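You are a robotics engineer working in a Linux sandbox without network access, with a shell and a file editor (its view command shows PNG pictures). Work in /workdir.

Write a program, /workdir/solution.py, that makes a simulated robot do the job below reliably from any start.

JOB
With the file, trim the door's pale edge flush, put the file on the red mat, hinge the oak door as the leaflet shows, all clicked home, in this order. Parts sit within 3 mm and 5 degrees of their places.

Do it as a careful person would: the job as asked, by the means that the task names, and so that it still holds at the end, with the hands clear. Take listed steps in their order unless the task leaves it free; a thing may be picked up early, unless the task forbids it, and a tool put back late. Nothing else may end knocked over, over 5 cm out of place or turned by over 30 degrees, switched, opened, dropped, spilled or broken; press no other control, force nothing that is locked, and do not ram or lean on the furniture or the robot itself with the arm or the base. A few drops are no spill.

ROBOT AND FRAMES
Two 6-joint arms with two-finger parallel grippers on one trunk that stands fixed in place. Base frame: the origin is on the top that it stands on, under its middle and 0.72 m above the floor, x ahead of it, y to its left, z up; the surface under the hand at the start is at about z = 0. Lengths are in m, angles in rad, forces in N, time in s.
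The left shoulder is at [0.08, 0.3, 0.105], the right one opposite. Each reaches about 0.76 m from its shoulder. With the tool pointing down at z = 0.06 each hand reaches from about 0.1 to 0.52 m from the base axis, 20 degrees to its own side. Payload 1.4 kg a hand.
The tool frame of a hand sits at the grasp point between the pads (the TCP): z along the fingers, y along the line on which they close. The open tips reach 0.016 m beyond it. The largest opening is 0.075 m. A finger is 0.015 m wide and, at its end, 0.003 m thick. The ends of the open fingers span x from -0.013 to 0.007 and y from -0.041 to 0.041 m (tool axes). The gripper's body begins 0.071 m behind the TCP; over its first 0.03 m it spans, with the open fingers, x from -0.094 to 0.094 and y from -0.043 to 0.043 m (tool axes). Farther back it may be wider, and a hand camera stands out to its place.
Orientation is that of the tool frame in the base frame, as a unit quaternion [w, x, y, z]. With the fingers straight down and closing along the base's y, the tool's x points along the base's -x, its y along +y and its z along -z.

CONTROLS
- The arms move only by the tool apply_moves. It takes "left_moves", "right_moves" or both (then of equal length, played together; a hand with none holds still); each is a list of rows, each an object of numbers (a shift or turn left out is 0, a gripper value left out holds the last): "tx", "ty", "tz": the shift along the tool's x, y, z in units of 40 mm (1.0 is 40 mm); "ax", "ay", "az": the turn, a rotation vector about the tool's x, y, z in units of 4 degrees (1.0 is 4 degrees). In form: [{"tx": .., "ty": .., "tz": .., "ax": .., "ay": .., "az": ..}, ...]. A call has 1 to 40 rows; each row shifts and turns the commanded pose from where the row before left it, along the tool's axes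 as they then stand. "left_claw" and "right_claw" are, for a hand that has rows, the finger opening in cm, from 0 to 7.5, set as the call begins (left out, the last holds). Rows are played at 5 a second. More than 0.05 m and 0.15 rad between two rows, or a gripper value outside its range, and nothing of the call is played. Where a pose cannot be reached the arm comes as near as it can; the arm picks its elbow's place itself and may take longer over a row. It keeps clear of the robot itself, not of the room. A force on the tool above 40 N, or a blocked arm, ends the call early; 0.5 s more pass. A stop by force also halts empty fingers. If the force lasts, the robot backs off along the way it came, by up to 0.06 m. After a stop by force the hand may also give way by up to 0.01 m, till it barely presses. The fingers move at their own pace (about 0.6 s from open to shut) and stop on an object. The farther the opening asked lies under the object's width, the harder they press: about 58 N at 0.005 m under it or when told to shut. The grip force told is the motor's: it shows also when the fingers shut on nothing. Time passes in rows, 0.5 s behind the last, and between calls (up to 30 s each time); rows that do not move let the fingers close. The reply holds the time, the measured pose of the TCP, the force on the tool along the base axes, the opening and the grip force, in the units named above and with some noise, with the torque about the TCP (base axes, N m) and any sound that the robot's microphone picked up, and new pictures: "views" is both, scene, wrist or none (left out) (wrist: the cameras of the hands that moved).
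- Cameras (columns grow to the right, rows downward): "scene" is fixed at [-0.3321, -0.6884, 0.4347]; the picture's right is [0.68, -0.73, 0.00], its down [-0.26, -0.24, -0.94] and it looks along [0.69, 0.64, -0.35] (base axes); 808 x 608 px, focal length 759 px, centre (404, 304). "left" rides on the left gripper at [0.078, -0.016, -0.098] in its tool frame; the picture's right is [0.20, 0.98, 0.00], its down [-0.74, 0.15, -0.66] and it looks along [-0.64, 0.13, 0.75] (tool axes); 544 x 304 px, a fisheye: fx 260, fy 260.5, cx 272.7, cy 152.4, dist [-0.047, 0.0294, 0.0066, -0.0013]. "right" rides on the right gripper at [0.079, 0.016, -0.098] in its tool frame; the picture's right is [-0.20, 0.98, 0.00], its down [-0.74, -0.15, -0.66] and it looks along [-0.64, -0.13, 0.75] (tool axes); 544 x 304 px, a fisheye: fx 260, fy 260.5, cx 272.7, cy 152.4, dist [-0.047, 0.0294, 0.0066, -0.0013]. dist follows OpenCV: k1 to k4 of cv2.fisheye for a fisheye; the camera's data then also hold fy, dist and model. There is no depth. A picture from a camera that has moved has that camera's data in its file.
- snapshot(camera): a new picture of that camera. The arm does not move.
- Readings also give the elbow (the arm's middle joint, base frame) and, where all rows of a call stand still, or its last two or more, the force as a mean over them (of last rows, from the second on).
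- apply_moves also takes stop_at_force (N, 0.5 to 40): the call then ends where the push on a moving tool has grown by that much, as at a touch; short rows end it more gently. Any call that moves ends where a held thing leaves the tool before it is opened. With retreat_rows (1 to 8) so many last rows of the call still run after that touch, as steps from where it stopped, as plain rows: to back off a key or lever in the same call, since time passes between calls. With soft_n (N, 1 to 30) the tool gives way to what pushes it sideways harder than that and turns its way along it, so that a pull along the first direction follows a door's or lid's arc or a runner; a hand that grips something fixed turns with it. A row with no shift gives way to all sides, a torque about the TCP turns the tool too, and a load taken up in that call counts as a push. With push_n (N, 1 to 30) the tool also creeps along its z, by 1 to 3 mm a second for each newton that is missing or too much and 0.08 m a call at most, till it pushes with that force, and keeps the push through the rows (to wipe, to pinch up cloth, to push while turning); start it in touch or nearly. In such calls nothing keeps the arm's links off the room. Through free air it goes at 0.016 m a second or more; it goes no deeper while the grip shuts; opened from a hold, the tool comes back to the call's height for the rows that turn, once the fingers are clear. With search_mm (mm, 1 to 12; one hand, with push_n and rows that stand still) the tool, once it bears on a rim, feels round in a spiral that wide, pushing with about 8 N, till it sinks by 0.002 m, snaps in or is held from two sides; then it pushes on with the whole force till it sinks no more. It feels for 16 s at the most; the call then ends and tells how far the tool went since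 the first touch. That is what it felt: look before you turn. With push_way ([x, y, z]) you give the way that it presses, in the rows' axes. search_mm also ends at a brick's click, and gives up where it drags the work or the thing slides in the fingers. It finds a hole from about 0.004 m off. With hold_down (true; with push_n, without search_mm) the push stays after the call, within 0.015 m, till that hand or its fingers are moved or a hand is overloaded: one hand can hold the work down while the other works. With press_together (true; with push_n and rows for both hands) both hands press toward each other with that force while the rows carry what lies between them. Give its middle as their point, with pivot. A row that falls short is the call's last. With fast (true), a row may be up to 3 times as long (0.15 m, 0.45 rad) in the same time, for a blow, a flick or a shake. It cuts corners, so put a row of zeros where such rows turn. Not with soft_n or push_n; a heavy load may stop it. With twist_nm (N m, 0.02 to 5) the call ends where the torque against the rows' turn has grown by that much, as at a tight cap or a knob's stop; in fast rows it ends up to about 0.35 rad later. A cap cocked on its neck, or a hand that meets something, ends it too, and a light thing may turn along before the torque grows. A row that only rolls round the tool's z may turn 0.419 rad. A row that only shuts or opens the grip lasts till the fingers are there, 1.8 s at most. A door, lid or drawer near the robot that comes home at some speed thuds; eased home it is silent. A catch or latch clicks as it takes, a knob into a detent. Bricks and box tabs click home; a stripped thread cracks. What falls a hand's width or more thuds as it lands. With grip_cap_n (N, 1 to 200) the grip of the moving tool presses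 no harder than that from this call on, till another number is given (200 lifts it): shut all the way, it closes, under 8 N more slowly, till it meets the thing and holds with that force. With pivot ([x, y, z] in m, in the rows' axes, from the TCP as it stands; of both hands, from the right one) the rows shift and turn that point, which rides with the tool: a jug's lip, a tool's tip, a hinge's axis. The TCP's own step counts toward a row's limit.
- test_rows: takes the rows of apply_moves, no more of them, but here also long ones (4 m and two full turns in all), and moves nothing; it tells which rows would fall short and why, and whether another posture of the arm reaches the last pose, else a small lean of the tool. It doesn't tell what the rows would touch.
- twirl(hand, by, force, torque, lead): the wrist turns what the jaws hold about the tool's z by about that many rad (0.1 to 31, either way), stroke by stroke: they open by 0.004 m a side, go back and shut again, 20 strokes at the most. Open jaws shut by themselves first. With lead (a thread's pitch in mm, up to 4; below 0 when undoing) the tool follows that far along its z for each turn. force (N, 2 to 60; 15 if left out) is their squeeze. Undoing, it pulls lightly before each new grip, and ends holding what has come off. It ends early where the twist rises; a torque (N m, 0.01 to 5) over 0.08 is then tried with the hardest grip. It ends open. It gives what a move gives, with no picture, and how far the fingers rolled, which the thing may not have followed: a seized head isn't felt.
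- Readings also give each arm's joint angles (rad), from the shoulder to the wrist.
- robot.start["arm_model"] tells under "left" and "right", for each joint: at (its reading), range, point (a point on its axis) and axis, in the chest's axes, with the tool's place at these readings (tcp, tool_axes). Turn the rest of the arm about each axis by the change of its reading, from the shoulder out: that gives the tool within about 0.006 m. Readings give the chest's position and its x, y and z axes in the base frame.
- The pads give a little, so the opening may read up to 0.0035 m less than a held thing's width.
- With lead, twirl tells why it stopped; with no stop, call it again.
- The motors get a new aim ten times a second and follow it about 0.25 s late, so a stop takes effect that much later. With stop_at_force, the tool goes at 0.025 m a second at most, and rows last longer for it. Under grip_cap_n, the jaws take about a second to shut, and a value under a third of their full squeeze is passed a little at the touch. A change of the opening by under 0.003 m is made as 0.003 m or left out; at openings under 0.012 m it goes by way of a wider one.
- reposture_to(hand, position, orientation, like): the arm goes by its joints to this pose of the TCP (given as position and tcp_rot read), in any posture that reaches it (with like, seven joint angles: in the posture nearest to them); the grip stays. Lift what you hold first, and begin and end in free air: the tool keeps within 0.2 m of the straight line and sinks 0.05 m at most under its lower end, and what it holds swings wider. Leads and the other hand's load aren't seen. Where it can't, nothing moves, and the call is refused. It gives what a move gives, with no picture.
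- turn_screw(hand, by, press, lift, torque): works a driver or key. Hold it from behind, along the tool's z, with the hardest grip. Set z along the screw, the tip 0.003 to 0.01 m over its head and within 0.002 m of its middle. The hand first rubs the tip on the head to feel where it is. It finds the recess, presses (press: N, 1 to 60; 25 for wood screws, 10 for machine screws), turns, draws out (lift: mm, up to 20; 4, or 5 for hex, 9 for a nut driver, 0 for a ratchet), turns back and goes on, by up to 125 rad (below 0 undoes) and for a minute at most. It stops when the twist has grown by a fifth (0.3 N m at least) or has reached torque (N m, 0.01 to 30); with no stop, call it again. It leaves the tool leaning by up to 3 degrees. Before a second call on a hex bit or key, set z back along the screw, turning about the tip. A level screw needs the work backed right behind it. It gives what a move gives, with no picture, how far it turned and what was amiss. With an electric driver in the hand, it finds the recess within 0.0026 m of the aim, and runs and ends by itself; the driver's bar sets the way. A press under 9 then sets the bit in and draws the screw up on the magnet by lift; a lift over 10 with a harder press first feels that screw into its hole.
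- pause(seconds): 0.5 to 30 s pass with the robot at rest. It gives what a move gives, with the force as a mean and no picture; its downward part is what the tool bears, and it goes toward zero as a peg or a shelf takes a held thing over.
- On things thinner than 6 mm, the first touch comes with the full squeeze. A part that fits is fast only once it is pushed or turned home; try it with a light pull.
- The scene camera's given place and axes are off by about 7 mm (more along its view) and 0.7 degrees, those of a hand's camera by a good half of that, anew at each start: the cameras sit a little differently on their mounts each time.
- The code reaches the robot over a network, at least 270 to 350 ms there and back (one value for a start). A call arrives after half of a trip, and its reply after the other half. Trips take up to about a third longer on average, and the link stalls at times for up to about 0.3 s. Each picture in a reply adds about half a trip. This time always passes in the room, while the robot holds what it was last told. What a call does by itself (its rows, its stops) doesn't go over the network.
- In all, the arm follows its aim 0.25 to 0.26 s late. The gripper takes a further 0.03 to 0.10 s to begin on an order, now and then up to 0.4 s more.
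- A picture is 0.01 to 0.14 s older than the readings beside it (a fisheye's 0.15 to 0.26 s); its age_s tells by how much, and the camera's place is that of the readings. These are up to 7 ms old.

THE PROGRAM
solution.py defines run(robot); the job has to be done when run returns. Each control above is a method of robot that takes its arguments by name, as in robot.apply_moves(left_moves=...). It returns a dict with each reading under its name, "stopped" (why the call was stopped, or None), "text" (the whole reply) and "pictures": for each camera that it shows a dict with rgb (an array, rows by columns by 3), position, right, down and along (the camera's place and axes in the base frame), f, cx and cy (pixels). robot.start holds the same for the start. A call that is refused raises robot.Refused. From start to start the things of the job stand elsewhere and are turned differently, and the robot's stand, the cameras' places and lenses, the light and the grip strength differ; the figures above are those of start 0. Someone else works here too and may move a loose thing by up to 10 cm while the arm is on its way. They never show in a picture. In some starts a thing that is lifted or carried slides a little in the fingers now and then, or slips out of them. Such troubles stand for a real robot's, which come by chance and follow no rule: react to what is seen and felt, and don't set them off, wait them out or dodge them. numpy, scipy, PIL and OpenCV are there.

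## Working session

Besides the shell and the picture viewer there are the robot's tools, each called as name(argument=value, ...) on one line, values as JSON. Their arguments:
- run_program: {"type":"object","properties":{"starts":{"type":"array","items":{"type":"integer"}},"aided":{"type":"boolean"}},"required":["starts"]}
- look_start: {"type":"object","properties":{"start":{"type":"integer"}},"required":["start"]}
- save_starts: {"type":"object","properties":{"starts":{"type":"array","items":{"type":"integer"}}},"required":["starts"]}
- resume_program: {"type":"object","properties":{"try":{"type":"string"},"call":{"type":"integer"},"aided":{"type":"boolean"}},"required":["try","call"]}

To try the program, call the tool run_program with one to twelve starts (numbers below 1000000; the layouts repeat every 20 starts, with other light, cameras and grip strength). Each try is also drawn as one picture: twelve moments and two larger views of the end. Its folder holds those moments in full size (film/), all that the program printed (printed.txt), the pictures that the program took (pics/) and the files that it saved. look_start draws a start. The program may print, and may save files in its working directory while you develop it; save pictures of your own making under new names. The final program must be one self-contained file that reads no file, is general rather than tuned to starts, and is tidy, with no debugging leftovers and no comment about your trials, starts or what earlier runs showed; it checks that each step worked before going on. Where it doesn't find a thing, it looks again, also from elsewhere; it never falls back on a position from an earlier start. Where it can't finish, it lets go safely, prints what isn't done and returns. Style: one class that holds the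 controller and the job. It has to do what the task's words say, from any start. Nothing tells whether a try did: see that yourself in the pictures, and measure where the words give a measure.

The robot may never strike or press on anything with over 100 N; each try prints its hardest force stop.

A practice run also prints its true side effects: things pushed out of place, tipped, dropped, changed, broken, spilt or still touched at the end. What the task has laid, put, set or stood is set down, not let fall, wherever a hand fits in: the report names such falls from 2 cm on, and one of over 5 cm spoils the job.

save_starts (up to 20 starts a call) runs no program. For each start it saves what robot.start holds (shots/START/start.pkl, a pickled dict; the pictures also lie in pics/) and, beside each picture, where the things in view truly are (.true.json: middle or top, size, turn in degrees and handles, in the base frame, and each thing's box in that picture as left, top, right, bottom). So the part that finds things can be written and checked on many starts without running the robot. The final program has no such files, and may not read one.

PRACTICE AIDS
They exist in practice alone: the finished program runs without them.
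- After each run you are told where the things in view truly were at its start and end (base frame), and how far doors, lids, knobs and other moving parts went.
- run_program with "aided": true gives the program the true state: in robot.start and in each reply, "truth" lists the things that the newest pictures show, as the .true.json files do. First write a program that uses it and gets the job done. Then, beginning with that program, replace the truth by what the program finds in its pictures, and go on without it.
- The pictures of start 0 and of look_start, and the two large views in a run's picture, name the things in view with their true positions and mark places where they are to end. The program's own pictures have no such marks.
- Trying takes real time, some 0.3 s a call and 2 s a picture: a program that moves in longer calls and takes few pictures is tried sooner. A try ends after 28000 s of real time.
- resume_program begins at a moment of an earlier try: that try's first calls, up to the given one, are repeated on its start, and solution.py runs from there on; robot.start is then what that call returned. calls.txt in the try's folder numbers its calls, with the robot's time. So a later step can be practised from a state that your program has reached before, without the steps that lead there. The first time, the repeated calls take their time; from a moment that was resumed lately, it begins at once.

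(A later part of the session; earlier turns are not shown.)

```bash
cd /workdir; cat dev/src/70_handling.py
```

```text
    # ------------------------------------------------------------------ choosing grips

    def grip_costs(self, hand, shape, frames, room, most=3):
        """The cost of each grip (up to a cost of its own of most) on each pose of a part, and the twin which gives it."""
        frames, grips = frames[:, None] @ shape.twins, shape.grips
        closing, along = (frames[..., 2, :3] @ grips.frames[:, :3, axis].T for axis in (1, 2))
        level = np.abs(closing) < np.where((np.arange(len(frames)) == 0)[:, None, None] | (grips.costs > 3), 0.55, 0.1)
        state, twin, grip = np.nonzero((along < -0.62) & level & (grips.costs <= most))
        costs = np.full(along.shape, np.inf)
        costs[state, twin, grip] = self.pose_costs(hand, frames[state, twin] @ grips.frames[grip],
                                                   grips.widths[grip] + FINGER_ROOM, room)
        costs += 3 * np.abs(closing)
        return costs.min(1), costs.argmin(1)

    def resting_poses(self, part):
        """Poses in which a part can be left for a new grip, and what each one costs."""
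        shape, frames, costs = part.shape, [], []
        if shape.name == "file":
            x, y, yaws = combinations((-0.03, 0), (0, MAT_Y), np.arange(0.0, 360, 15))
            frames = laid_file(np.c_[x, y, 0 * x], yaws, self.floor)
            free = (gap_under(self.room(part)[0], apply(frames, shape.outline)) > -0.003) & (frames[:, 2, 2] > 0.995)
            return list(frames[free]), [2] * free.sum()
        for x, y in [(CUP_X, CUP_Y), (CUP_X, -CUP_Y)] if shape.name == "hinge" else RESTING_SPOTS:
            if self.is_free(np.array([x, y, height_under(self.floor, np.array([x, y])) + 0.01]), 0.025, part):
                for rest, cost in zip(shape.rests, shape.rest_costs):
                    yaws = np.arange(0.0, 360 / (len(shape.twins) if abs(rest[2, 2]) > 0.99 else 1), 15)
                    frames += list(dropped(shape, pose((x, y, 0), turn_about(EZ, yaws) @ rest), self.floor))
                    costs += [cost] * len(yaws)
        return frames, costs

    def plan(self, part, seat, resting, most=3):
        """The next stage of a part's cheapest way to seat: by which hand and grip, from which twin, to where."""
        shape, room = part.shape, self.room(part)
        frames, extra = self.resting_poses(part) if resting else ([], [])
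        frames, extra = np.array([part.pose, seat] + frames), np.array([np.inf, 0] + extra)
        costs, twins = map(np.array, zip(*(self.grip_costs(hand, shape, frames, room, most) for hand in HANDS)))
        costs[:, 1, shape.grips.costs >= ROUGH] = np.inf
        left = np.where(extra == 0, 0, np.inf)
        for _ in range(4):
            onward = costs + (left + extra)[:, None]
            whole = costs + onward.min(1, keepdims=True) + shape.grips.costs
            left = np.where(extra == 0, 0, whole.min((0, 2)))
        side, grip = np.unravel_index(whole[:, 0].argmin(), whole[:, 0].shape)
        state = onward[side, :, grip].argmin()
        return Record(cost=left[0], hand=HANDS[side], grip=grip, twin=shape.twins[twins[side, 0, grip]],
                      target=frames[state] @ shape.twins[twins[side, state, grip]], final=state == 1)

    def best_plan(self, part, seat):
        """A plan without a new grip on the way if that is easy, and with awkward grips only if nothing else does."""
        for resting, most, easy in ((False, 3, 4), (True, 3, 10), (True, 9, np.inf)):
            plan = self.plan(part, seat, resting, most)
            if plan.cost < easy:
                break
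        return plan

    # ------------------------------------------------------------------ taking and leaving things

    def pick(self, hand, part, grip):
        """Takes a thing by that grip and, unless it stands in its hole, lifts it; tells whether it is in the hand."""
        shape, arm = part.shape, self.arms[hand]
        frame, width = shape.grips.frames[grip], shape.grips.widths[grip]
        opening, tool = width + (0.025 if shape.name == "file" else FINGER_ROOM), part.pose @ frame
        if not self.travel(hand, backed_off(tool, 0.03), claw=opening, picture=True):
            self.shunned.append((hand, tool))
            return False
        freedom = np.array([1, 1, 0, 0, 0, len(shape.twins) < 3])
        found, share = self.fit_again(shape, self.look(hand), part.pose, freedom, 0.006 if shape.name == "file" else 0.0025)
        self.note("hover", part, found, share)
        part.sharp = False
        if share > 0.08:
            part.pose = found if len(shape.twins) < 3 else pose(found[:3, 3], part.pose[:3, :3])
        elif not part.trusted:
            part.trusted = True
            return False
        part.trusted = False
        tool = part.pose @ frame
        if self.move(hand, backed_off(tool, 0.012), backed_off(tool, 0.001), step=0.012, rest=1):
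            self.settle(hand, tool, 0.0007, 3)
            self.send(hand, [], 1, rest=5, claw=0)
            part.width, part.grip = width, inverse(frame)
            slip = twist_between(part.grip, inverse(self.tool(hand)) @ part.pose)
            arm.held, part.in_hand = part, nudged(part.grip, slip * IN_FINGERS)
            part.taken, arm.side = part.in_hand, None
            self.note("shut", part, hand, tool)
            part.in_hole &= self.holds(hand) and self.opening(hand) < width + 0.002
            if part.in_hole:
                return True
            if self.holds(hand) and self.opening(hand) < width + 0.002:
                self.move(hand, shifted(self.tool(hand), 0.022 * EZ), step=0.01, rest=2)
                if self.tool(hand)[2, 3] > tool[2, 3] + 0.01:
                    return self.holds(hand)
        self.shunned.append((hand, tool))
        self.let_go(hand, opening)
        return False

    def holds(self, hand):
        part = self.arms[hand].held
        return part is not None and bool(self.opening(hand) > part.width - 0.0055)

    def held_pose(self, hand):
        return self.tool(hand) @ self.arms[hand].held.in_hand

    def let_go(self, hand, opening):
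        """Eases the hand, opens it and takes it up and away."""
        arm = self.arms[hand]
        if self.holds(hand):
            arm.held.pose = self.held_pose(hand)
        if arm.held is not None:
            arm.held.in_hand, arm.held = None, None
        self.press(hand, TIP, self.tool(hand), np.zeros(3), rest=2)
        self.send(hand, [], 1, rest=5, claw=opening)
        tool = self.tool(hand)
        self.move(hand, backed_off(tool, 0.012), backed_off(tool, 0.03), step=0.008)

    def check_grip(self, hand):
        """Looks where the hand is, and how a hinge or the file sits in it; the fingers hide smaller parts."""
        part, view = self.arms[hand].held, self.look(hand)
        close = Record(**dict(vars(view), frame=self.mount(hand)))
        if part.shape.name in ("file", "hinge"):
            part.creep, found, share = best_turn(part.shape, close, PINCH, EY, part.taken, np.arange(-30, 30.1, 1))
            if part.shape.name == "hinge":
                found, share = self.fit_again(part.shape, close, found, IN_FINGERS, 0.002, ())
            self.note("in hand", part, found, share)
            part.in_hand = found if share > 0.06 or part.shape.name == "file" else part.in_hand
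        return view

    def hover(self, hand, frame):
        """Brings the held thing to frame, checked by a look; returns the last view, or None if it cannot."""
        part, view = self.arms[hand].held, None
        for go in (self.travel, self.move, self.move):
            options = dict(picture=True) if go == self.travel else dict(picture=True, rest=2)
            if not go(hand, frame @ inverse(part.in_hand), **options) or not self.holds(hand):
                self.shunned += [(hand, frame @ inverse(part.in_hand))] * self.holds(hand)
                return None
            view = self.check_grip(hand)
            miss = twist_between(frame, self.held_pose(hand))
            if length(miss[:3]) < 0.006 and length(miss[3:]) < 0.07:
                break
        return view

    def bear(self, hand, frame, forces, **options):
        """Presses with the held thing's lowest point, which is meant to be as in frame."""
        part = self.arms[hand].held
        lowest = part.in_hand[:3, 3] + part.in_hand[:3, 2] * part.shape.corners[:, 2].min() * (frame[2, 2] > 0.9)
        return self.press(hand, lowest, frame @ inverse(part.in_hand), forces, **options) and self.holds(hand)

    def put_down(self, hand, frame):
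        """Sets the held thing down on level ground; tells whether it got there."""
        part = self.arms[hand].held
        if not self.holds(hand) or self.hover(hand, shifted(frame, 0.012 * EZ)) is None:
            return False
        if not self.move(hand, shifted(frame, 0.001 * EZ) @ inverse(part.in_hand), step=0.005):
            return False
        self.bear(hand, frame, np.outer((2.5, 4), -EZ), rest=2)
        self.let_go(hand, part.width + FINGER_ROOM + 0.004)
        return True

    # ------------------------------------------------------------------ putting parts into their holes

    def rub(self, hand, frame, way, reach, lines=(0, 0), slack=0.0):
        """Three strokes of the held part, to reach along way from frame and back, which go across from line to line.

        Slack is how much farther the arm has to aim than the part is to go. Returns the part's offset from frame.
        """
        axes, sides = np.array([way, np.cross(EZ, way), EZ]), np.repeat((1, -1, 1), 4)
        path = np.c_[sides * (reach * np.tile((-0.3, 0.4, 1, 1), 3) + slack), np.linspace(*lines, 12), 0 * sides]
        self.bear(hand, shifted(frame, path @ axes), np.outer(1.5 * sides, way) - 4.5 * EZ)
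        return self.held_pose(hand)[:3, 3] - frame[:3, 3]

    def correct_grip(self, hand, error):
        """Takes it that the held part is not where it seems to be, but error short of that."""
        self.arms[hand].held.in_hand = inverse(self.tool(hand)) @ shifted(self.held_pose(hand), -error)

    def seek_hole(self, hand, mouth, way):
        """Feels for the hole with the held part, whose pose at the hole's mouth is given; tells whether it sank in.

        A pin is first set down beside its hole, which shows how far it stands out of the fingers.
        """
        part, across = self.arms[hand].held, np.cross(EZ, way)
        start = shifted(mouth, -0.004 * way * (part.shape.name == "pin"))
        if not self.move(hand, shifted(start, -0.001 * EZ) @ inverse(part.in_hand), step=0.006):
            return False
        if part.shape.name == "pin":
            self.bear(hand, start, np.outer((3, 5.5), -EZ), rest=1, picture=True)
            self.look(hand)
            self.note("touch", hand, start)
            self.correct_grip(hand, (self.held_pose(hand)[:3, 3] - start[:3, 3]) * EZ)
        lead, slack, lines = np.zeros(3), 0.0, np.array([-0.6, 0.6, 1.8, -0.6, -1.8, -3, 0, 2, 3.2, 4.4, 0, -3, -4.4]) / 1000
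        for count, (line, next_line) in enumerate(zip(lines, lines[1:])):
            side, reach = (-1) ** count, min(0.002 + 0.001 * count, 0.004)
            miss = self.rub(hand, shifted(mouth, lead), side * way, reach, (side * line, side * next_line), slack) + lead
            self.note("rub", hand, mouth, way, (side * reach, next_line), slack, lead)
            if self.clicked or not self.holds(hand) or length(miss[:2]) > 0.011:
                return self.clicked
            if miss[2] < -SUNK[part.shape.name]:
                back = self.rub(hand, shifted(mouth, miss), -side * way, 0.002)
                self.note("back", back * 1000)
                self.correct_grip(hand, (miss + back / 2) * (1, 1, 0))
                return self.clicked or length(back[:2]) < 0.0045 and length((miss + back / 2)[:2]) < 0.0065
            error = (miss - side * reach * way - next_line * across) * (1, 1, 0)
            slack = np.clip(slack - 0.4 * side * error @ way, -0.002, 0.005)
            lead = np.clip(lead - 0.6 * error + 0.25 * (error @ way) * way, -0.006, 0.006)
        return False

    def shake(self, hand, frame, way, force):
        """Shakes the held part about frame, quickly along way and slowly across it, and looks where it then is."""
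        k = np.arange(21)
        quick = force * (-1) ** (k // 2) * np.clip(np.minimum((k - 1) / 4, (20 - k) / 5), 0, 1)
        slow, down = force * np.sin(np.pi * k / 10), np.interp(k, (14, 20), (4.5, 7))
        self.bear(hand, frame, np.c_[quick, slow, down] @ np.array([way, np.cross(EZ, way), -EZ]), rest=1, picture=True)
        drift = self.held_pose(hand)[:3, 3] - frame[:3, 3]
        self.check_grip(hand)
        self.note("shake", hand, frame, drift)

    def push_home(self, hand, name, spot, tool):
        """Pushes down ever harder with that spot of the tool until the part clicks, and eases off again."""
        for force in PUSHES[name]:
            if self.clicked or not self.press(hand, spot, tool, np.outer(force - np.array([6, 3, 0]), -EZ), rest=3):
                break
            self.note("push", hand, tool, force)
        self.press(hand, spot, tool, np.outer((12, 7, 3), -EZ), rest=1)

    def work_home(self, hand, seat, way):
        """Shakes the held part down its hole and pushes it, unless the tool leans too far; tells whether it sits."""
        part = self.arms[hand].held
        for swing in (1.2, 1.7):
            if self.clicked or not self.holds(hand):
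                break
            level = 0 if part.shape.name == "hinge" else max(self.held_pose(hand)[2, 3] - seat[2, 3], 0)
            self.shake(hand, shifted(seat, level * EZ), way, swing)
            frame = self.held_pose(hand)
            if part.shape.name == "hinge":
                if length(frame[:3, 3] - seat[:3, 3]) < 0.004 and frame[2, 2] > np.cos(np.radians(5)):
                    return self.holds(hand)
            elif self.clicked or self.tool(hand)[2, 2] > UPRIGHT:
                break
            else:
                tool = pose(frame[:3, 3], seat[:3, :3]) @ inverse(part.in_hand)
                self.push_home(hand, part.shape.name, part.in_hand[:3, 3], tool)
        return self.clicked

    def tap_home(self, part, seat):
        """Pushes with shut fingertips on a part that stands in its hole; tells whether it clicked."""
        top = seat[:3, 3] + part.shape.corners[:, 2].max() * EZ - 0.005 * EX * (part.shape.name == "cover")
        plan = self.plan(part, seat, False)
        hand, rotation = plan.hand, (plan.target @ part.shape.grips.frames[plan.grip])[:3, :3]
        tip = TIP - 0.0045 * (1 + np.clip(10 * rotation[2, 0], -1, 1)) * EX
        tool = pose(top + 0.004 * EZ, rotation) @ pose(-tip)
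        for swing in (0.8, 1.6):
            if self.clicked or not np.isfinite(plan.cost) or not self.travel(hand, shifted(tool, 0.018 * EZ), claw=0, picture=True):
                break
            self.look(hand)
            self.settle(hand, shifted(tool, 0.008 * EZ), 0.001, 2)
            k = np.arange(14)
            rub = swing * np.c_[(-1) ** (k // 2), (-1) ** (k // 3), 0 * k] * (k < 12)[:, None]
            touched = self.move(hand, tool, step=0.004) and self.press(hand, tip, tool, rub - 7 * EZ, rest=1)
            miss = apply(self.tool(hand), tip) - top
            self.note("tap", miss * 1000)
            if touched and length(miss[:2]) < 0.005 and miss[2] > -0.003:
                self.push_home(hand, part.shape.name, tip, tool)
            self.move(hand, shifted(tool, 0.025 * EZ), step=0.01)
        return self.clicked

    def withdraw(self, hand):
        k = np.arange(11)
        frames = shifted(self.held_pose(hand), np.outer(k, 0.0015 * EZ))
        part, forces = self.arms[hand].held, np.c_[0.7 * (-1) ** k, 0.7 * (-1) ** (k // 2), 2 + 0 * k] * (k < 8)[:, None]
        self.press(hand, part.in_hand[:3, 3], frames @ inverse(part.in_hand), forces)

    def insert(self, hand, seat):
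        """Puts the held part into its hole and home; tells whether it sits. A part that is stuck is never pulled."""
        part = self.arms[hand].held
        name, again, self.clicked = part.shape.name, part.in_hole, False
        cup = np.array([CUP_X, np.sign(seat[1, 3]) * CUP_Y, seat[2, 3]])
        way = EX if name == "hinge" else unit(seat[:3, 3] - cup)
        for _ in range(3):
            if not again:
                mouth = shifted(seat, -part.shape.corners[:, 2].min() * EZ)
                view = self.hover(hand, shifted(mouth, 0.009 * EZ))
                yaw = self.hinge_yaw(view, cup[1]) if view and name == "pin" else 0.0
                if view is None or yaw is None:
                    return False
                mouth = shifted(mouth, (turn_about(EZ, yaw) - np.eye(3)) @ (seat[:3, 3] - cup))
            if again or self.seek_hole(hand, mouth, way):
                home, upright = self.work_home(hand, seat, way), self.tool(hand)[2, 2] < UPRIGHT
                if home or name != "hinge":
                    self.let_go(hand, part.width + FINGER_ROOM)
                    part.pose, part.in_hole = seat, name != "hinge"
                    return home or (upright or again) and self.tap_home(part, seat)
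            if not self.holds(hand):
                return False
            self.withdraw(hand)
        return False

    def hinge_yaw(self, view, y):
        """How far the hinge in the cup at y is turned (degrees); None if it has to be seated anew."""
        cup = np.array([CUP_X, y, DOOR_TOP])
        hinge = min(self.known("hinge"), key=lambda hinge: length(hinge.pose[:3, 3] - cup))
        if any(pin.seated and length(pin.pose[:3, 3] - cup) < 0.04 for pin in self.known("pin")):
            return 0.0
        yaw, hinge.pose, share = best_turn(hinge.shape, view, cup, EZ, pose(cup), np.arange(-70, 70.1, 0.5))
        self.note("yaw", y, yaw, share)
        hinge.seated = abs(yaw) < 12 and share > 0.05
        return yaw if hinge.seated else None
```

```bash
cd /workdir; cat dev/src/60_parts.py dev/src/80_job.py
```

```text
    # ------------------------------------------------------------------ finding things

    def table_grid(self, height):
        """Points 2 mm apart, at that height over table, board and door."""
        grid = plane_grid(np.arange(-0.4, 0.22, 0.002), np.arange(-0.6, 0.7, 0.002), 0.0)
        grid[..., 2] = cv2.morphologyEx(height_under(self.floor, grid), cv2.MORPH_CLOSE, np.ones((23, 23))) + height
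        return grid

    def fit_near(self, shape, views, ground, spot, spread, hints=()):
        """The best pose of a part near spot in the views, and the share of its edges that they confirm."""
        windows = [make_window(view, spot, shape.radius + 1.5 * spread + 0.004) for view in views]
        count, fits = int(2000 + spread ** 2 * 1e7), []
        starts = [rest_guesses(shape, rest, spot, spread, count, self.floor, self.random) for rest in shape.rests]
        for frames in starts + [hint[None] for hint in hints]:
            fits.append(fit_shape(shape, windows, frames, lambda tried: rest_cost(shape, tried, self.floor, ground), self.random))
        frame, score = max(fits, key=lambda fit: fit[1])
        at_home = frame[2, 2] > 0.97 and length(HOLDERS[shape.name] - frame[:2, 3]).min() < 0.0025
        return levelled(shape, frame), score / len(windows) / shape.table[..., 6].sum(-1).mean() + 0.04 * at_home

    def fit_again(self, shape, view, frame, freedom, spread, boxes=(BOARD_BOX, DOOR_BOX)):
        """Like fit_near, for one view of a part that can have moved only a little, in the ways that freedom allows."""
        window = make_window(view, apply(frame, shape.middle), shape.radius + 3 * spread, boxes)
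        scale, middle = np.repeat([1, 1 / (shape.radius + 0.006)], 3) * spread, frame @ pose(shape.middle)
        whole = max(edge_match(shape, window, frame[None], 2)[1][0], 0.3 * shape.table[..., 6].sum(-1).mean())

        def cost(tried):
            off = length(twist_between(middle, tried @ pose(shape.middle)) / scale)
            return 0.06 * whole * np.sqrt(off ** 2 + 0.03)

        twists = self.random.normal(size=(1500, 6)) * scale * freedom * self.random.random((1500, 1)) * 1.5
        best, _ = fit_shape(shape, [window], nudged(middle, twists) @ pose(-shape.middle), cost, self.random, freedom)
        return best, fit_score(shape, [window], best[None], 2)[0] / whole

    def fit_file(self, views):
        """The file's pose, by its black handle and grey blade, and how well they show."""
        grid, floor = self.table_grid(0.012), widened(self.floor, 6)
        disc = cv2.getStructuringElement(cv2.MORPH_ELLIPSE, (19, 19))
        dark = np.max([cv2.morphologyEx(colours[..., 0] * seen, cv2.MORPH_BLACKHAT, disc) * seen
                       for colours, seen in (grid_colours(view, grid) for view in views)], 0)
        handles = grid[widened(dark, 5) > min(0.45, 0.9 * dark.max())]
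        places = handles[self.random.integers(len(handles), size=24000), :2]
        tried = np.c_[places, self.random.uniform(0, 360, 24000), 0 * places]
        for stage, scatter in enumerate((10, 6, 3, 1.5, 1, 0)):
            spots = tried[:, :3] * (1, 1, 0) + 0.135 * turn_about(EZ, tried[:, 2])[..., 0]
            frames = laid_file(spots, tried[:, 2], floor) @ pose(np.outer(tried[:, 3], EZ), turn_about(EY, tried[:, 4]))
            shares = file_match(views, frames, 0.002 * (stage > 0), 0.023) - np.abs(tried[:, 3:]) @ (30, 0.05)
            best = np.argsort(-shares - (file_match(views, frames, 0.006, 0.017) if stage > 1 else 0))[:40]
            leans = (self.random.random((3200, 1)) < 0.4 * (stage > 0)) * (0, 0, 0, 0.0005, 0.3) + (0.001, 0.001, 0.4, 0, 0)
            tried = np.repeat(tried[best], 80, 0) + self.random.normal(size=(3200, 5)) * scatter * leans
        return frames[best[0]], shares[best[0]]

    def known(self, name):
        return [part for part in self.parts if part.shape.name == name]

    def missing(self, name):
        return len(self.known(name)) < (1 if name == "file" else len(HOLDERS[name]))

    def forget(self, part):
        self.parts = [other for other in self.parts if other is not part]

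    def is_free(self, spot, margin, without=None):
        """Whether spot lies clear of the known things, the robot's own feet and the leaflets."""
        taken = any(length(apply(part.pose, points) - spot).min() < margin for part in self.parts if part is not without
                    for points in [part.shape.middle] + [solid.points for solid in part.shape.solids])
        on_plate = any((np.abs(spot - self.foot(hand))[:2] < (0.045, 0.108)).all() for hand in HANDS)
        return not (taken or on_plate or spot[0] > 0.17 or apply(self.board, spot)[0] < 0.06)

    def candidates(self, shape, views, lost_at):
        """Poses in which the views may show such a thing, the likeliest first."""
        if shape.name == "file":
            frame, share = self.fit_file(views)
            return [frame] if share > 0.18 else []
        grid, spread = self.table_grid(0.012), 0.028 if shape.name == "hinge" else 0.011
        patches = [patch for view in views for patch in blobs(view, grid, 1 if shape.name == "pin" else -1)]
        homes = [pose((*middle, BOARD_TOP)) for middle in HOLDERS[shape.name]]
        spots = [(apply(frame, shape.middle), 0.002, [frame]) for frame in homes]
        for spot in lost_at + [spot for _, spot in sorted(patches, key=lambda patch: -patch[0])]:
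            if all(length(spot - other) > spread for other, _, hints in spots if not hints) and self.is_free(spot, 0.007):
                spots.append((spot, spread, []))
        fits, ground = [], widened(self.ground(), 2)
        for spot, reach, hints in spots[:18]:
            shown = [in_sight(view, ring(spot + 0.006 * EZ, 0.014, 8)[0]).mean() for view in views]
            near = sorted((length(view.frame[:3, 3] - spot) / shown[i], i) for i, view in enumerate(views) if shown[i] > 0.3)
            near = [views[i] for distance, i in near[:3] if distance < 1.35 * near[0][0]]
            if near and not any(length(apply(frame, shape.middle) - spot) < shape.radius for share, frame in fits if share > 0.2):
                frame, share = self.fit_near(shape, near, ground, spot, reach, hints)
                if share > -0.02 and not hints:
                    frame, share = self.fit_near(shape, near, ground, apply(frame, shape.middle), 0.008, [frame])
                fits.append((share + 0.02 * (len(near) - 1), frame))
        return [frame for share, frame in sorted(fits, key=lambda fit: -fit[0])[:8] if share > 0.08]

    def examine(self, part):
        """Settles a loose thing's pose by close views from two sides; tells whether it is there."""
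        shape, spot = part.shape, apply(part.pose, part.shape.middle)
        if shape.name == "file":
            views = self.views_of(apply(part.pose, -0.09 * EX), (-25, 25), 0.27)
            frame, share = self.fit_file(views) if views else (None, 0)
        else:
            views, ground = self.views_of(spot, (-45, 45), 0.18), widened(self.ground(part), 2)
            frame, share = self.fit_near(shape, views, ground, spot, 0.008, [part.pose]) if views else (None, 0)
        self.note("examine", part, frame, share)
        if share < SURE[shape.name]:
            return part.in_hole
        moved = apply(frame, shape.middle) - spot
        part.in_hole &= length(moved[:2]) < 0.004 and frame[2, 2] > 0.985
        part.trusted &= length(moved) < 0.004
        part.pose, part.sharp = frame, shape.name == "file" or part.in_hole or self.is_free(spot + moved, 0.005, part)
        return part.sharp

    def search(self, names, spots, swerves, tried):
        """Looks at spots, and adds those of the missing things that show there; no place is tried more than twice."""
        if not any(map(self.missing, names)):
            return
        spots = [np.r_[spot[:2], height_under(self.floor, np.array(spot)) + 0.01] for spot in spots]
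        views = [view for spot in spots for view in self.views_of(spot, swerves, 0.25)]
        for name in filter(self.missing, names if views else ()):
            shape, before = self.shapes[name], len(tried)
            for frame in self.candidates(shape, views, spots if len(swerves) > 1 else []):
                spot = apply(frame, shape.middle)
                times = sum(1 + (i >= before) for i, other in enumerate(tried) if length(spot - other) < 0.008)
                if self.missing(name) and self.is_free(spot, 0.006) and times < 2:
                    part = Record(shape=shape, pose=frame, sharp=False, trusted=False, in_hole=False, seated=False, in_hand=None)
                    self.parts.append(part)
                    tried.append(spot)
                    if not self.examine(part):
                        self.forget(part)

    def find(self, names, spot=None):
        """Looks for what is missing: round spot, where such things are kept, and then all over."""
        tried = []
        if spot is not None:
            self.search(names, [spot], (-50, 0, 50), tried)
        self.search(names, [(-0.05, MAT_Y)] if names == ["file"] else NEAR_SPOTS, (0,), tried)
        for swerve in (35, -35):
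            self.search(names, FAR_SPOTS, (-swerve / 2,), tried)
            self.search(names, NEAR_SPOTS[::-1], (swerve,), tried)

    def find_again(self, part, spot):
        self.forget(part)
        self.find([part.shape.name], spot)

    def note(self, *a):
        pass

    # ------------------------------------------------------------------ the job

    def put_aside(self, hand):
        """Leaves what the hand holds on the nearest free place; looks for it if it has slipped out."""
        part, spot = self.arms[hand].held, self.tool(hand)[:3, 3]
        if part is None:
            return
        frames = np.array([part.pose] + self.resting_poses(part)[0])
        costs = self.pose_costs(hand, frames @ inverse(part.in_hand), part.width + FINGER_ROOM, self.room())
        costs += 10 * length(frames[:, :3, 3] - spot) + 2 * length(twist_between(self.held_pose(hand), frames)[:, 3:])
        for frame in frames[np.argsort(costs)[:3]]:
            if self.holds(hand) and self.leave(hand, frame):
                return
        if self.holds(hand):
            gap = gap_under(self.ground(), apply(self.held_pose(hand), part.shape.outline))
            self.move(hand, shifted(self.tool(hand), -max(gap, 0) * EZ), step=0.008)
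        spot = self.tool(hand)[:3, 3]
        self.let_go(hand, part.width + FINGER_ROOM)
        self.find_again(part, spot)

    def leave(self, hand, frame):
        in_cup = self.arms[hand].held.shape.name == "hinge" and frame[2, 3] > DOOR_TOP - 0.003
        return self.insert(hand, frame) if in_cup else self.put_down(hand, frame)

    def advance(self, part, seat):
        """Takes a loose thing one stage on its way to seat, and leaves the hand empty; tells whether it is there."""
        if not part.sharp and not self.examine(part):
            self.find_again(part, part.pose[:3, 3])
            return False
        offset = part.pose[:3, 3] - seat[:3, 3]
        part.in_hole |= part.shape.name in PUSHES and length(offset[:2]) < 0.003 and offset[2] < 0.009 and part.pose[2, 2] > 0.985
        if part.in_hole:
            height, part.pose = np.clip(offset[2], 0.003, 0.008), seat
            plan = self.plan(part, seat, False)
            part.pose, plan.twin = shifted(plan.target, height * EZ), np.eye(4)
        else:
            plan = self.best_plan(part, seat)
        self.note("plan", part, plan)
        if not np.isfinite(plan.cost):
            part.sharp = False
            return False
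        part.pose = part.pose @ plan.twin
        done = self.pick(plan.hand, part, plan.grip)
        if done and plan.final and part.shape.name != "file":
            part.seated = done = self.insert(plan.hand, plan.target)
        elif done:
            done = self.leave(plan.hand, plan.target)
        self.put_aside(plan.hand)
        return done and plan.final

    def hinge_door(self):
        """Fits hinges, pins and covers in the leaflet's order; returns what is not done."""
        seats = [Record(name=name, pose=pose(np.add((CUP_X, y, DOOR_TOP), offset)), part=None, tries=0)
                 for name, offsets in SEATS.items() for y in (-CUP_Y, CUP_Y) for offset in offsets]
        while True:
            empty = [seat for seat in seats if not any(
                part.seated and length(part.pose[:3, 3] - seat.pose[:3, 3]) < 0.005 for part in self.known(seat.name))]
            if not empty:
                return None
            seat = min((seat for seat in empty if seat.name == empty[0].name), key=lambda seat: seat.tries // 8)
            if all(part.seated for part in self.known(seat.name)):
                self.find([seat.name])
            loose = [part for part in self.known(seat.name) if not part.seated]
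            if not loose or seat.tries >= 16:
                return f"not every {seat.name} is fitted, and the steps after that are left"
            if not any(part is seat.part for part in loose):
                seat.part = min(loose, key=lambda part: self.plan(part, seat.pose, False).cost)
            seat.tries += 1
            self.advance(seat.part, seat.pose)

    def proud_places(self):
        """Where along the door's edge the pale band still stands over the top, or could not be seen."""
        ys = np.arange(-0.144, 0.145, 0.002)
        ridges, distances = np.ones(len(ys)), np.full(len(ys), 0.26)
        for y, swerve in ((-0.1, 10), (0, 20), (0.1, 25), (-0.12, -10), (0.12, -10), (-0.05, 30), (0.05, -20)):
            if (distances[np.abs(ys - y) < 0.05] >= 0.26).any():
                for view in self.views_of(np.array([EDGE_X, y, DOOR_TOP]), (swerve,), 0.18, True):
                    ridge, seen = ridge_heights(view, ys)
                    distance = length(np.stack(np.broadcast_arrays(EDGE_X, ys, DOOR_TOP), 1) - view.frame[:3, 3])
                    nearer = seen & (distance < distances)
                    ridges[nearer], distances[nearer] = ridge[nearer], distance[nearer]
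        self.note("ridges", ridges)
        return ys[np.convolve(ridges > 0.13, np.ones(9), "same") >= 7]

    def stroke_costs(self, in_hand, ends, room):
        """For strokes between the ends at each of several yaws: their cost, and the file's poses at the ends."""
        yaws, short, ys = combinations(np.arange(-27.5, 76, 5), (0, 0.01, 0.02, 0.03), ends)
        frames = shifted(filing_pose(ys, yaws), -np.outer(short, EY))
        costs = self.pose_costs("right", frames @ inverse(in_hand), 0.025, room) + 300 * short
        costs += np.abs(yaws - 45) / 80 + (np.clip(yaws - 52, 0, None) / 15) ** 2
        handle = self.shapes["file"].outline[self.shapes["file"].outline[:, 0] < FILE_GRIP - 0.02]
        costs[gap_under(room[2], apply(frames, handle)) < 0.002] = np.inf
        return costs.reshape(-1, len(ends)).sum(1), frames.reshape(-1, len(ends), 4, 4)

    def filing_grip(self, file, stretches):
        """The grip, from the handle's side, that suits both the file as it lies and the strokes; None if none does."""
        grips, room = file.shape.grips, self.room(file)
        costs = self.grip_costs("right", file.shape, file.pose[None], room, 0)[0][0]
        usable = np.flatnonzero(np.isfinite(costs) & (grips.frames[:, 0, 0] < 0) & (abs(grips.frames[:, 0, 2] - 0.4) < 0.15))
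        totals = [costs[grip] + sum(min(self.stroke_costs(inverse(grips.frames[grip]), ends, room)[0].min(), 50)
                                    for ends in stretches) + 30 * abs(grips.frames[grip, 0, 2] - 0.42) for grip in usable]
        return usable[np.argmin(totals)] if totals else None

    def file_stretch(self, ends):
        """Draws the held file to and fro over a stretch of the edge; tells whether the grip was still fit for it."""
        file = self.arms["right"].held
        costs, frames = self.stroke_costs(file.in_hand, ends, self.room())
        first, last = frames[costs.argmin()]
        self.note("stretch", ends, heading(first), costs.min())
        if not np.isfinite(costs.min()) or self.hover("right", shifted(first, 0.015 * EZ)) is None:
            return self.holds("right")
        if abs(file.creep) > 8:
            return False
        shares, pulls = np.array([(0, 1 / 3, 2 / 3, 1, 1, 1, 2 / 3, 1 / 3, 0, 0), (1, 1, 1, 1, 0.7, -1, -1, -1, -1, -0.7)])
        contact, stroke = apply(file.in_hand, filing_contact(heading(first))), last[:3, 3] - first[:3, 3]
        start, pull, sound = first @ inverse(file.in_hand), 2.6, True
        self.move("right", start, step=0.008)
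        for trips in [1, 1, 1] + [3] * round(0.24 / length(stroke)):
            tools = shifted(start, np.outer(np.tile(shares, trips), stroke))
            forces = np.outer(np.tile(pulls, trips), pull * EY) + (0.6, 0, -6.5)
            sound = self.press("right", contact, tools, forces) and self.holds("right")
            miss = self.held_pose("right")[:3, 3] - first[:3, 3]
            self.note("stroked", first, pull)
            if not sound or abs(miss[2]) > 0.007:
                self.shunned.append(("right", start))
                sound = False
                break
            start, pull = shifted(start, -0.6 * miss[0] * EX), np.clip(pull + 100 * miss[1], 1.5, 4)
        if self.holds("right"):
            self.move("right", shifted(self.tool("right"), 0.012 * EZ), step=0.01)
        return sound

    def find_file(self):
        """The file, where it was just seen; None if it is nowhere."""
        for _ in range(3):
            self.find(["file"])
            for file in self.known("file"):
                if file.sharp or self.examine(file):
                    return file
                self.find_again(file, file.pose[:3, 3])
        return None

    def trim_edge(self):
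        """Files the edge flush; returns what is not done."""
        bounds = np.linspace(-DOOR_HALF[1], DOOR_HALF[1], 7)
        todo = stretches = [(first - 0.005, last + 0.005) for first, last in zip(bounds, bounds[1:])]
        for _ in range(20):
            file = self.find_file()
            if file is None:
                return "the file was not found"
            grip = self.filing_grip(file, todo)
            if grip is None:
                self.advance(file, self.file_place)
            elif self.pick("right", file, grip):
                while todo and self.file_stretch(todo[0]):
                    todo = todo[1:]
                self.put_down("right", self.file_place)
            self.put_aside("right")
            if not todo:
                places = self.proud_places()
                todo = [ends for ends in stretches if ((places > ends[0] + 0.004) & (places < ends[1] - 0.004)).any()]
            if not todo:
                return None
        return "the edge is not flush all along"

    def put_file_back(self):
        """Makes sure that the file lies on the mat; returns what is not done."""
        for _ in range(8):
            for file in self.known("file"):
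                file.sharp = False
            file = self.find_file()
            if file is None:
                return "the file was not found again"
            if (np.abs(twist_between(self.file_place, file.pose)) < (0.022, 0.028, 0.006, 0.2, 0.06, 0.2)).all():
                return None
            self.advance(file, self.file_place)
        return "the file is not on the mat"

    def do_job(self):
        """Returns what is not done, or None."""
        if not self.get_bearings():
            return "the job board was not found"
        self.find(["file"])
        self.search(list(HOLDERS), NEAR_SPOTS, (0,), [])
        trouble = self.trim_edge() or self.put_file_back()
        if trouble:
            return trouble + ", so the door is not hinged"
        self.find(list(HOLDERS))
        return self.hinge_door() or self.put_file_back()

    def run(self):
        try:
            trouble = self.do_job()
        except self.robot.Refused as refusal:
            trouble = f"the robot refused a move ({refusal})"
        for hand in sorted(HANDS, key=lambda hand: self.arms[hand].parked):
            self.put_aside(hand)
            if self.arms[hand].sighted:
                self.park(hand)
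        print(f"Not done: {trouble}." if trouble else "The edge is flush, the file is on the mat and the door is hinged.")


def run(robot):
    DoorJob(robot).run()
```

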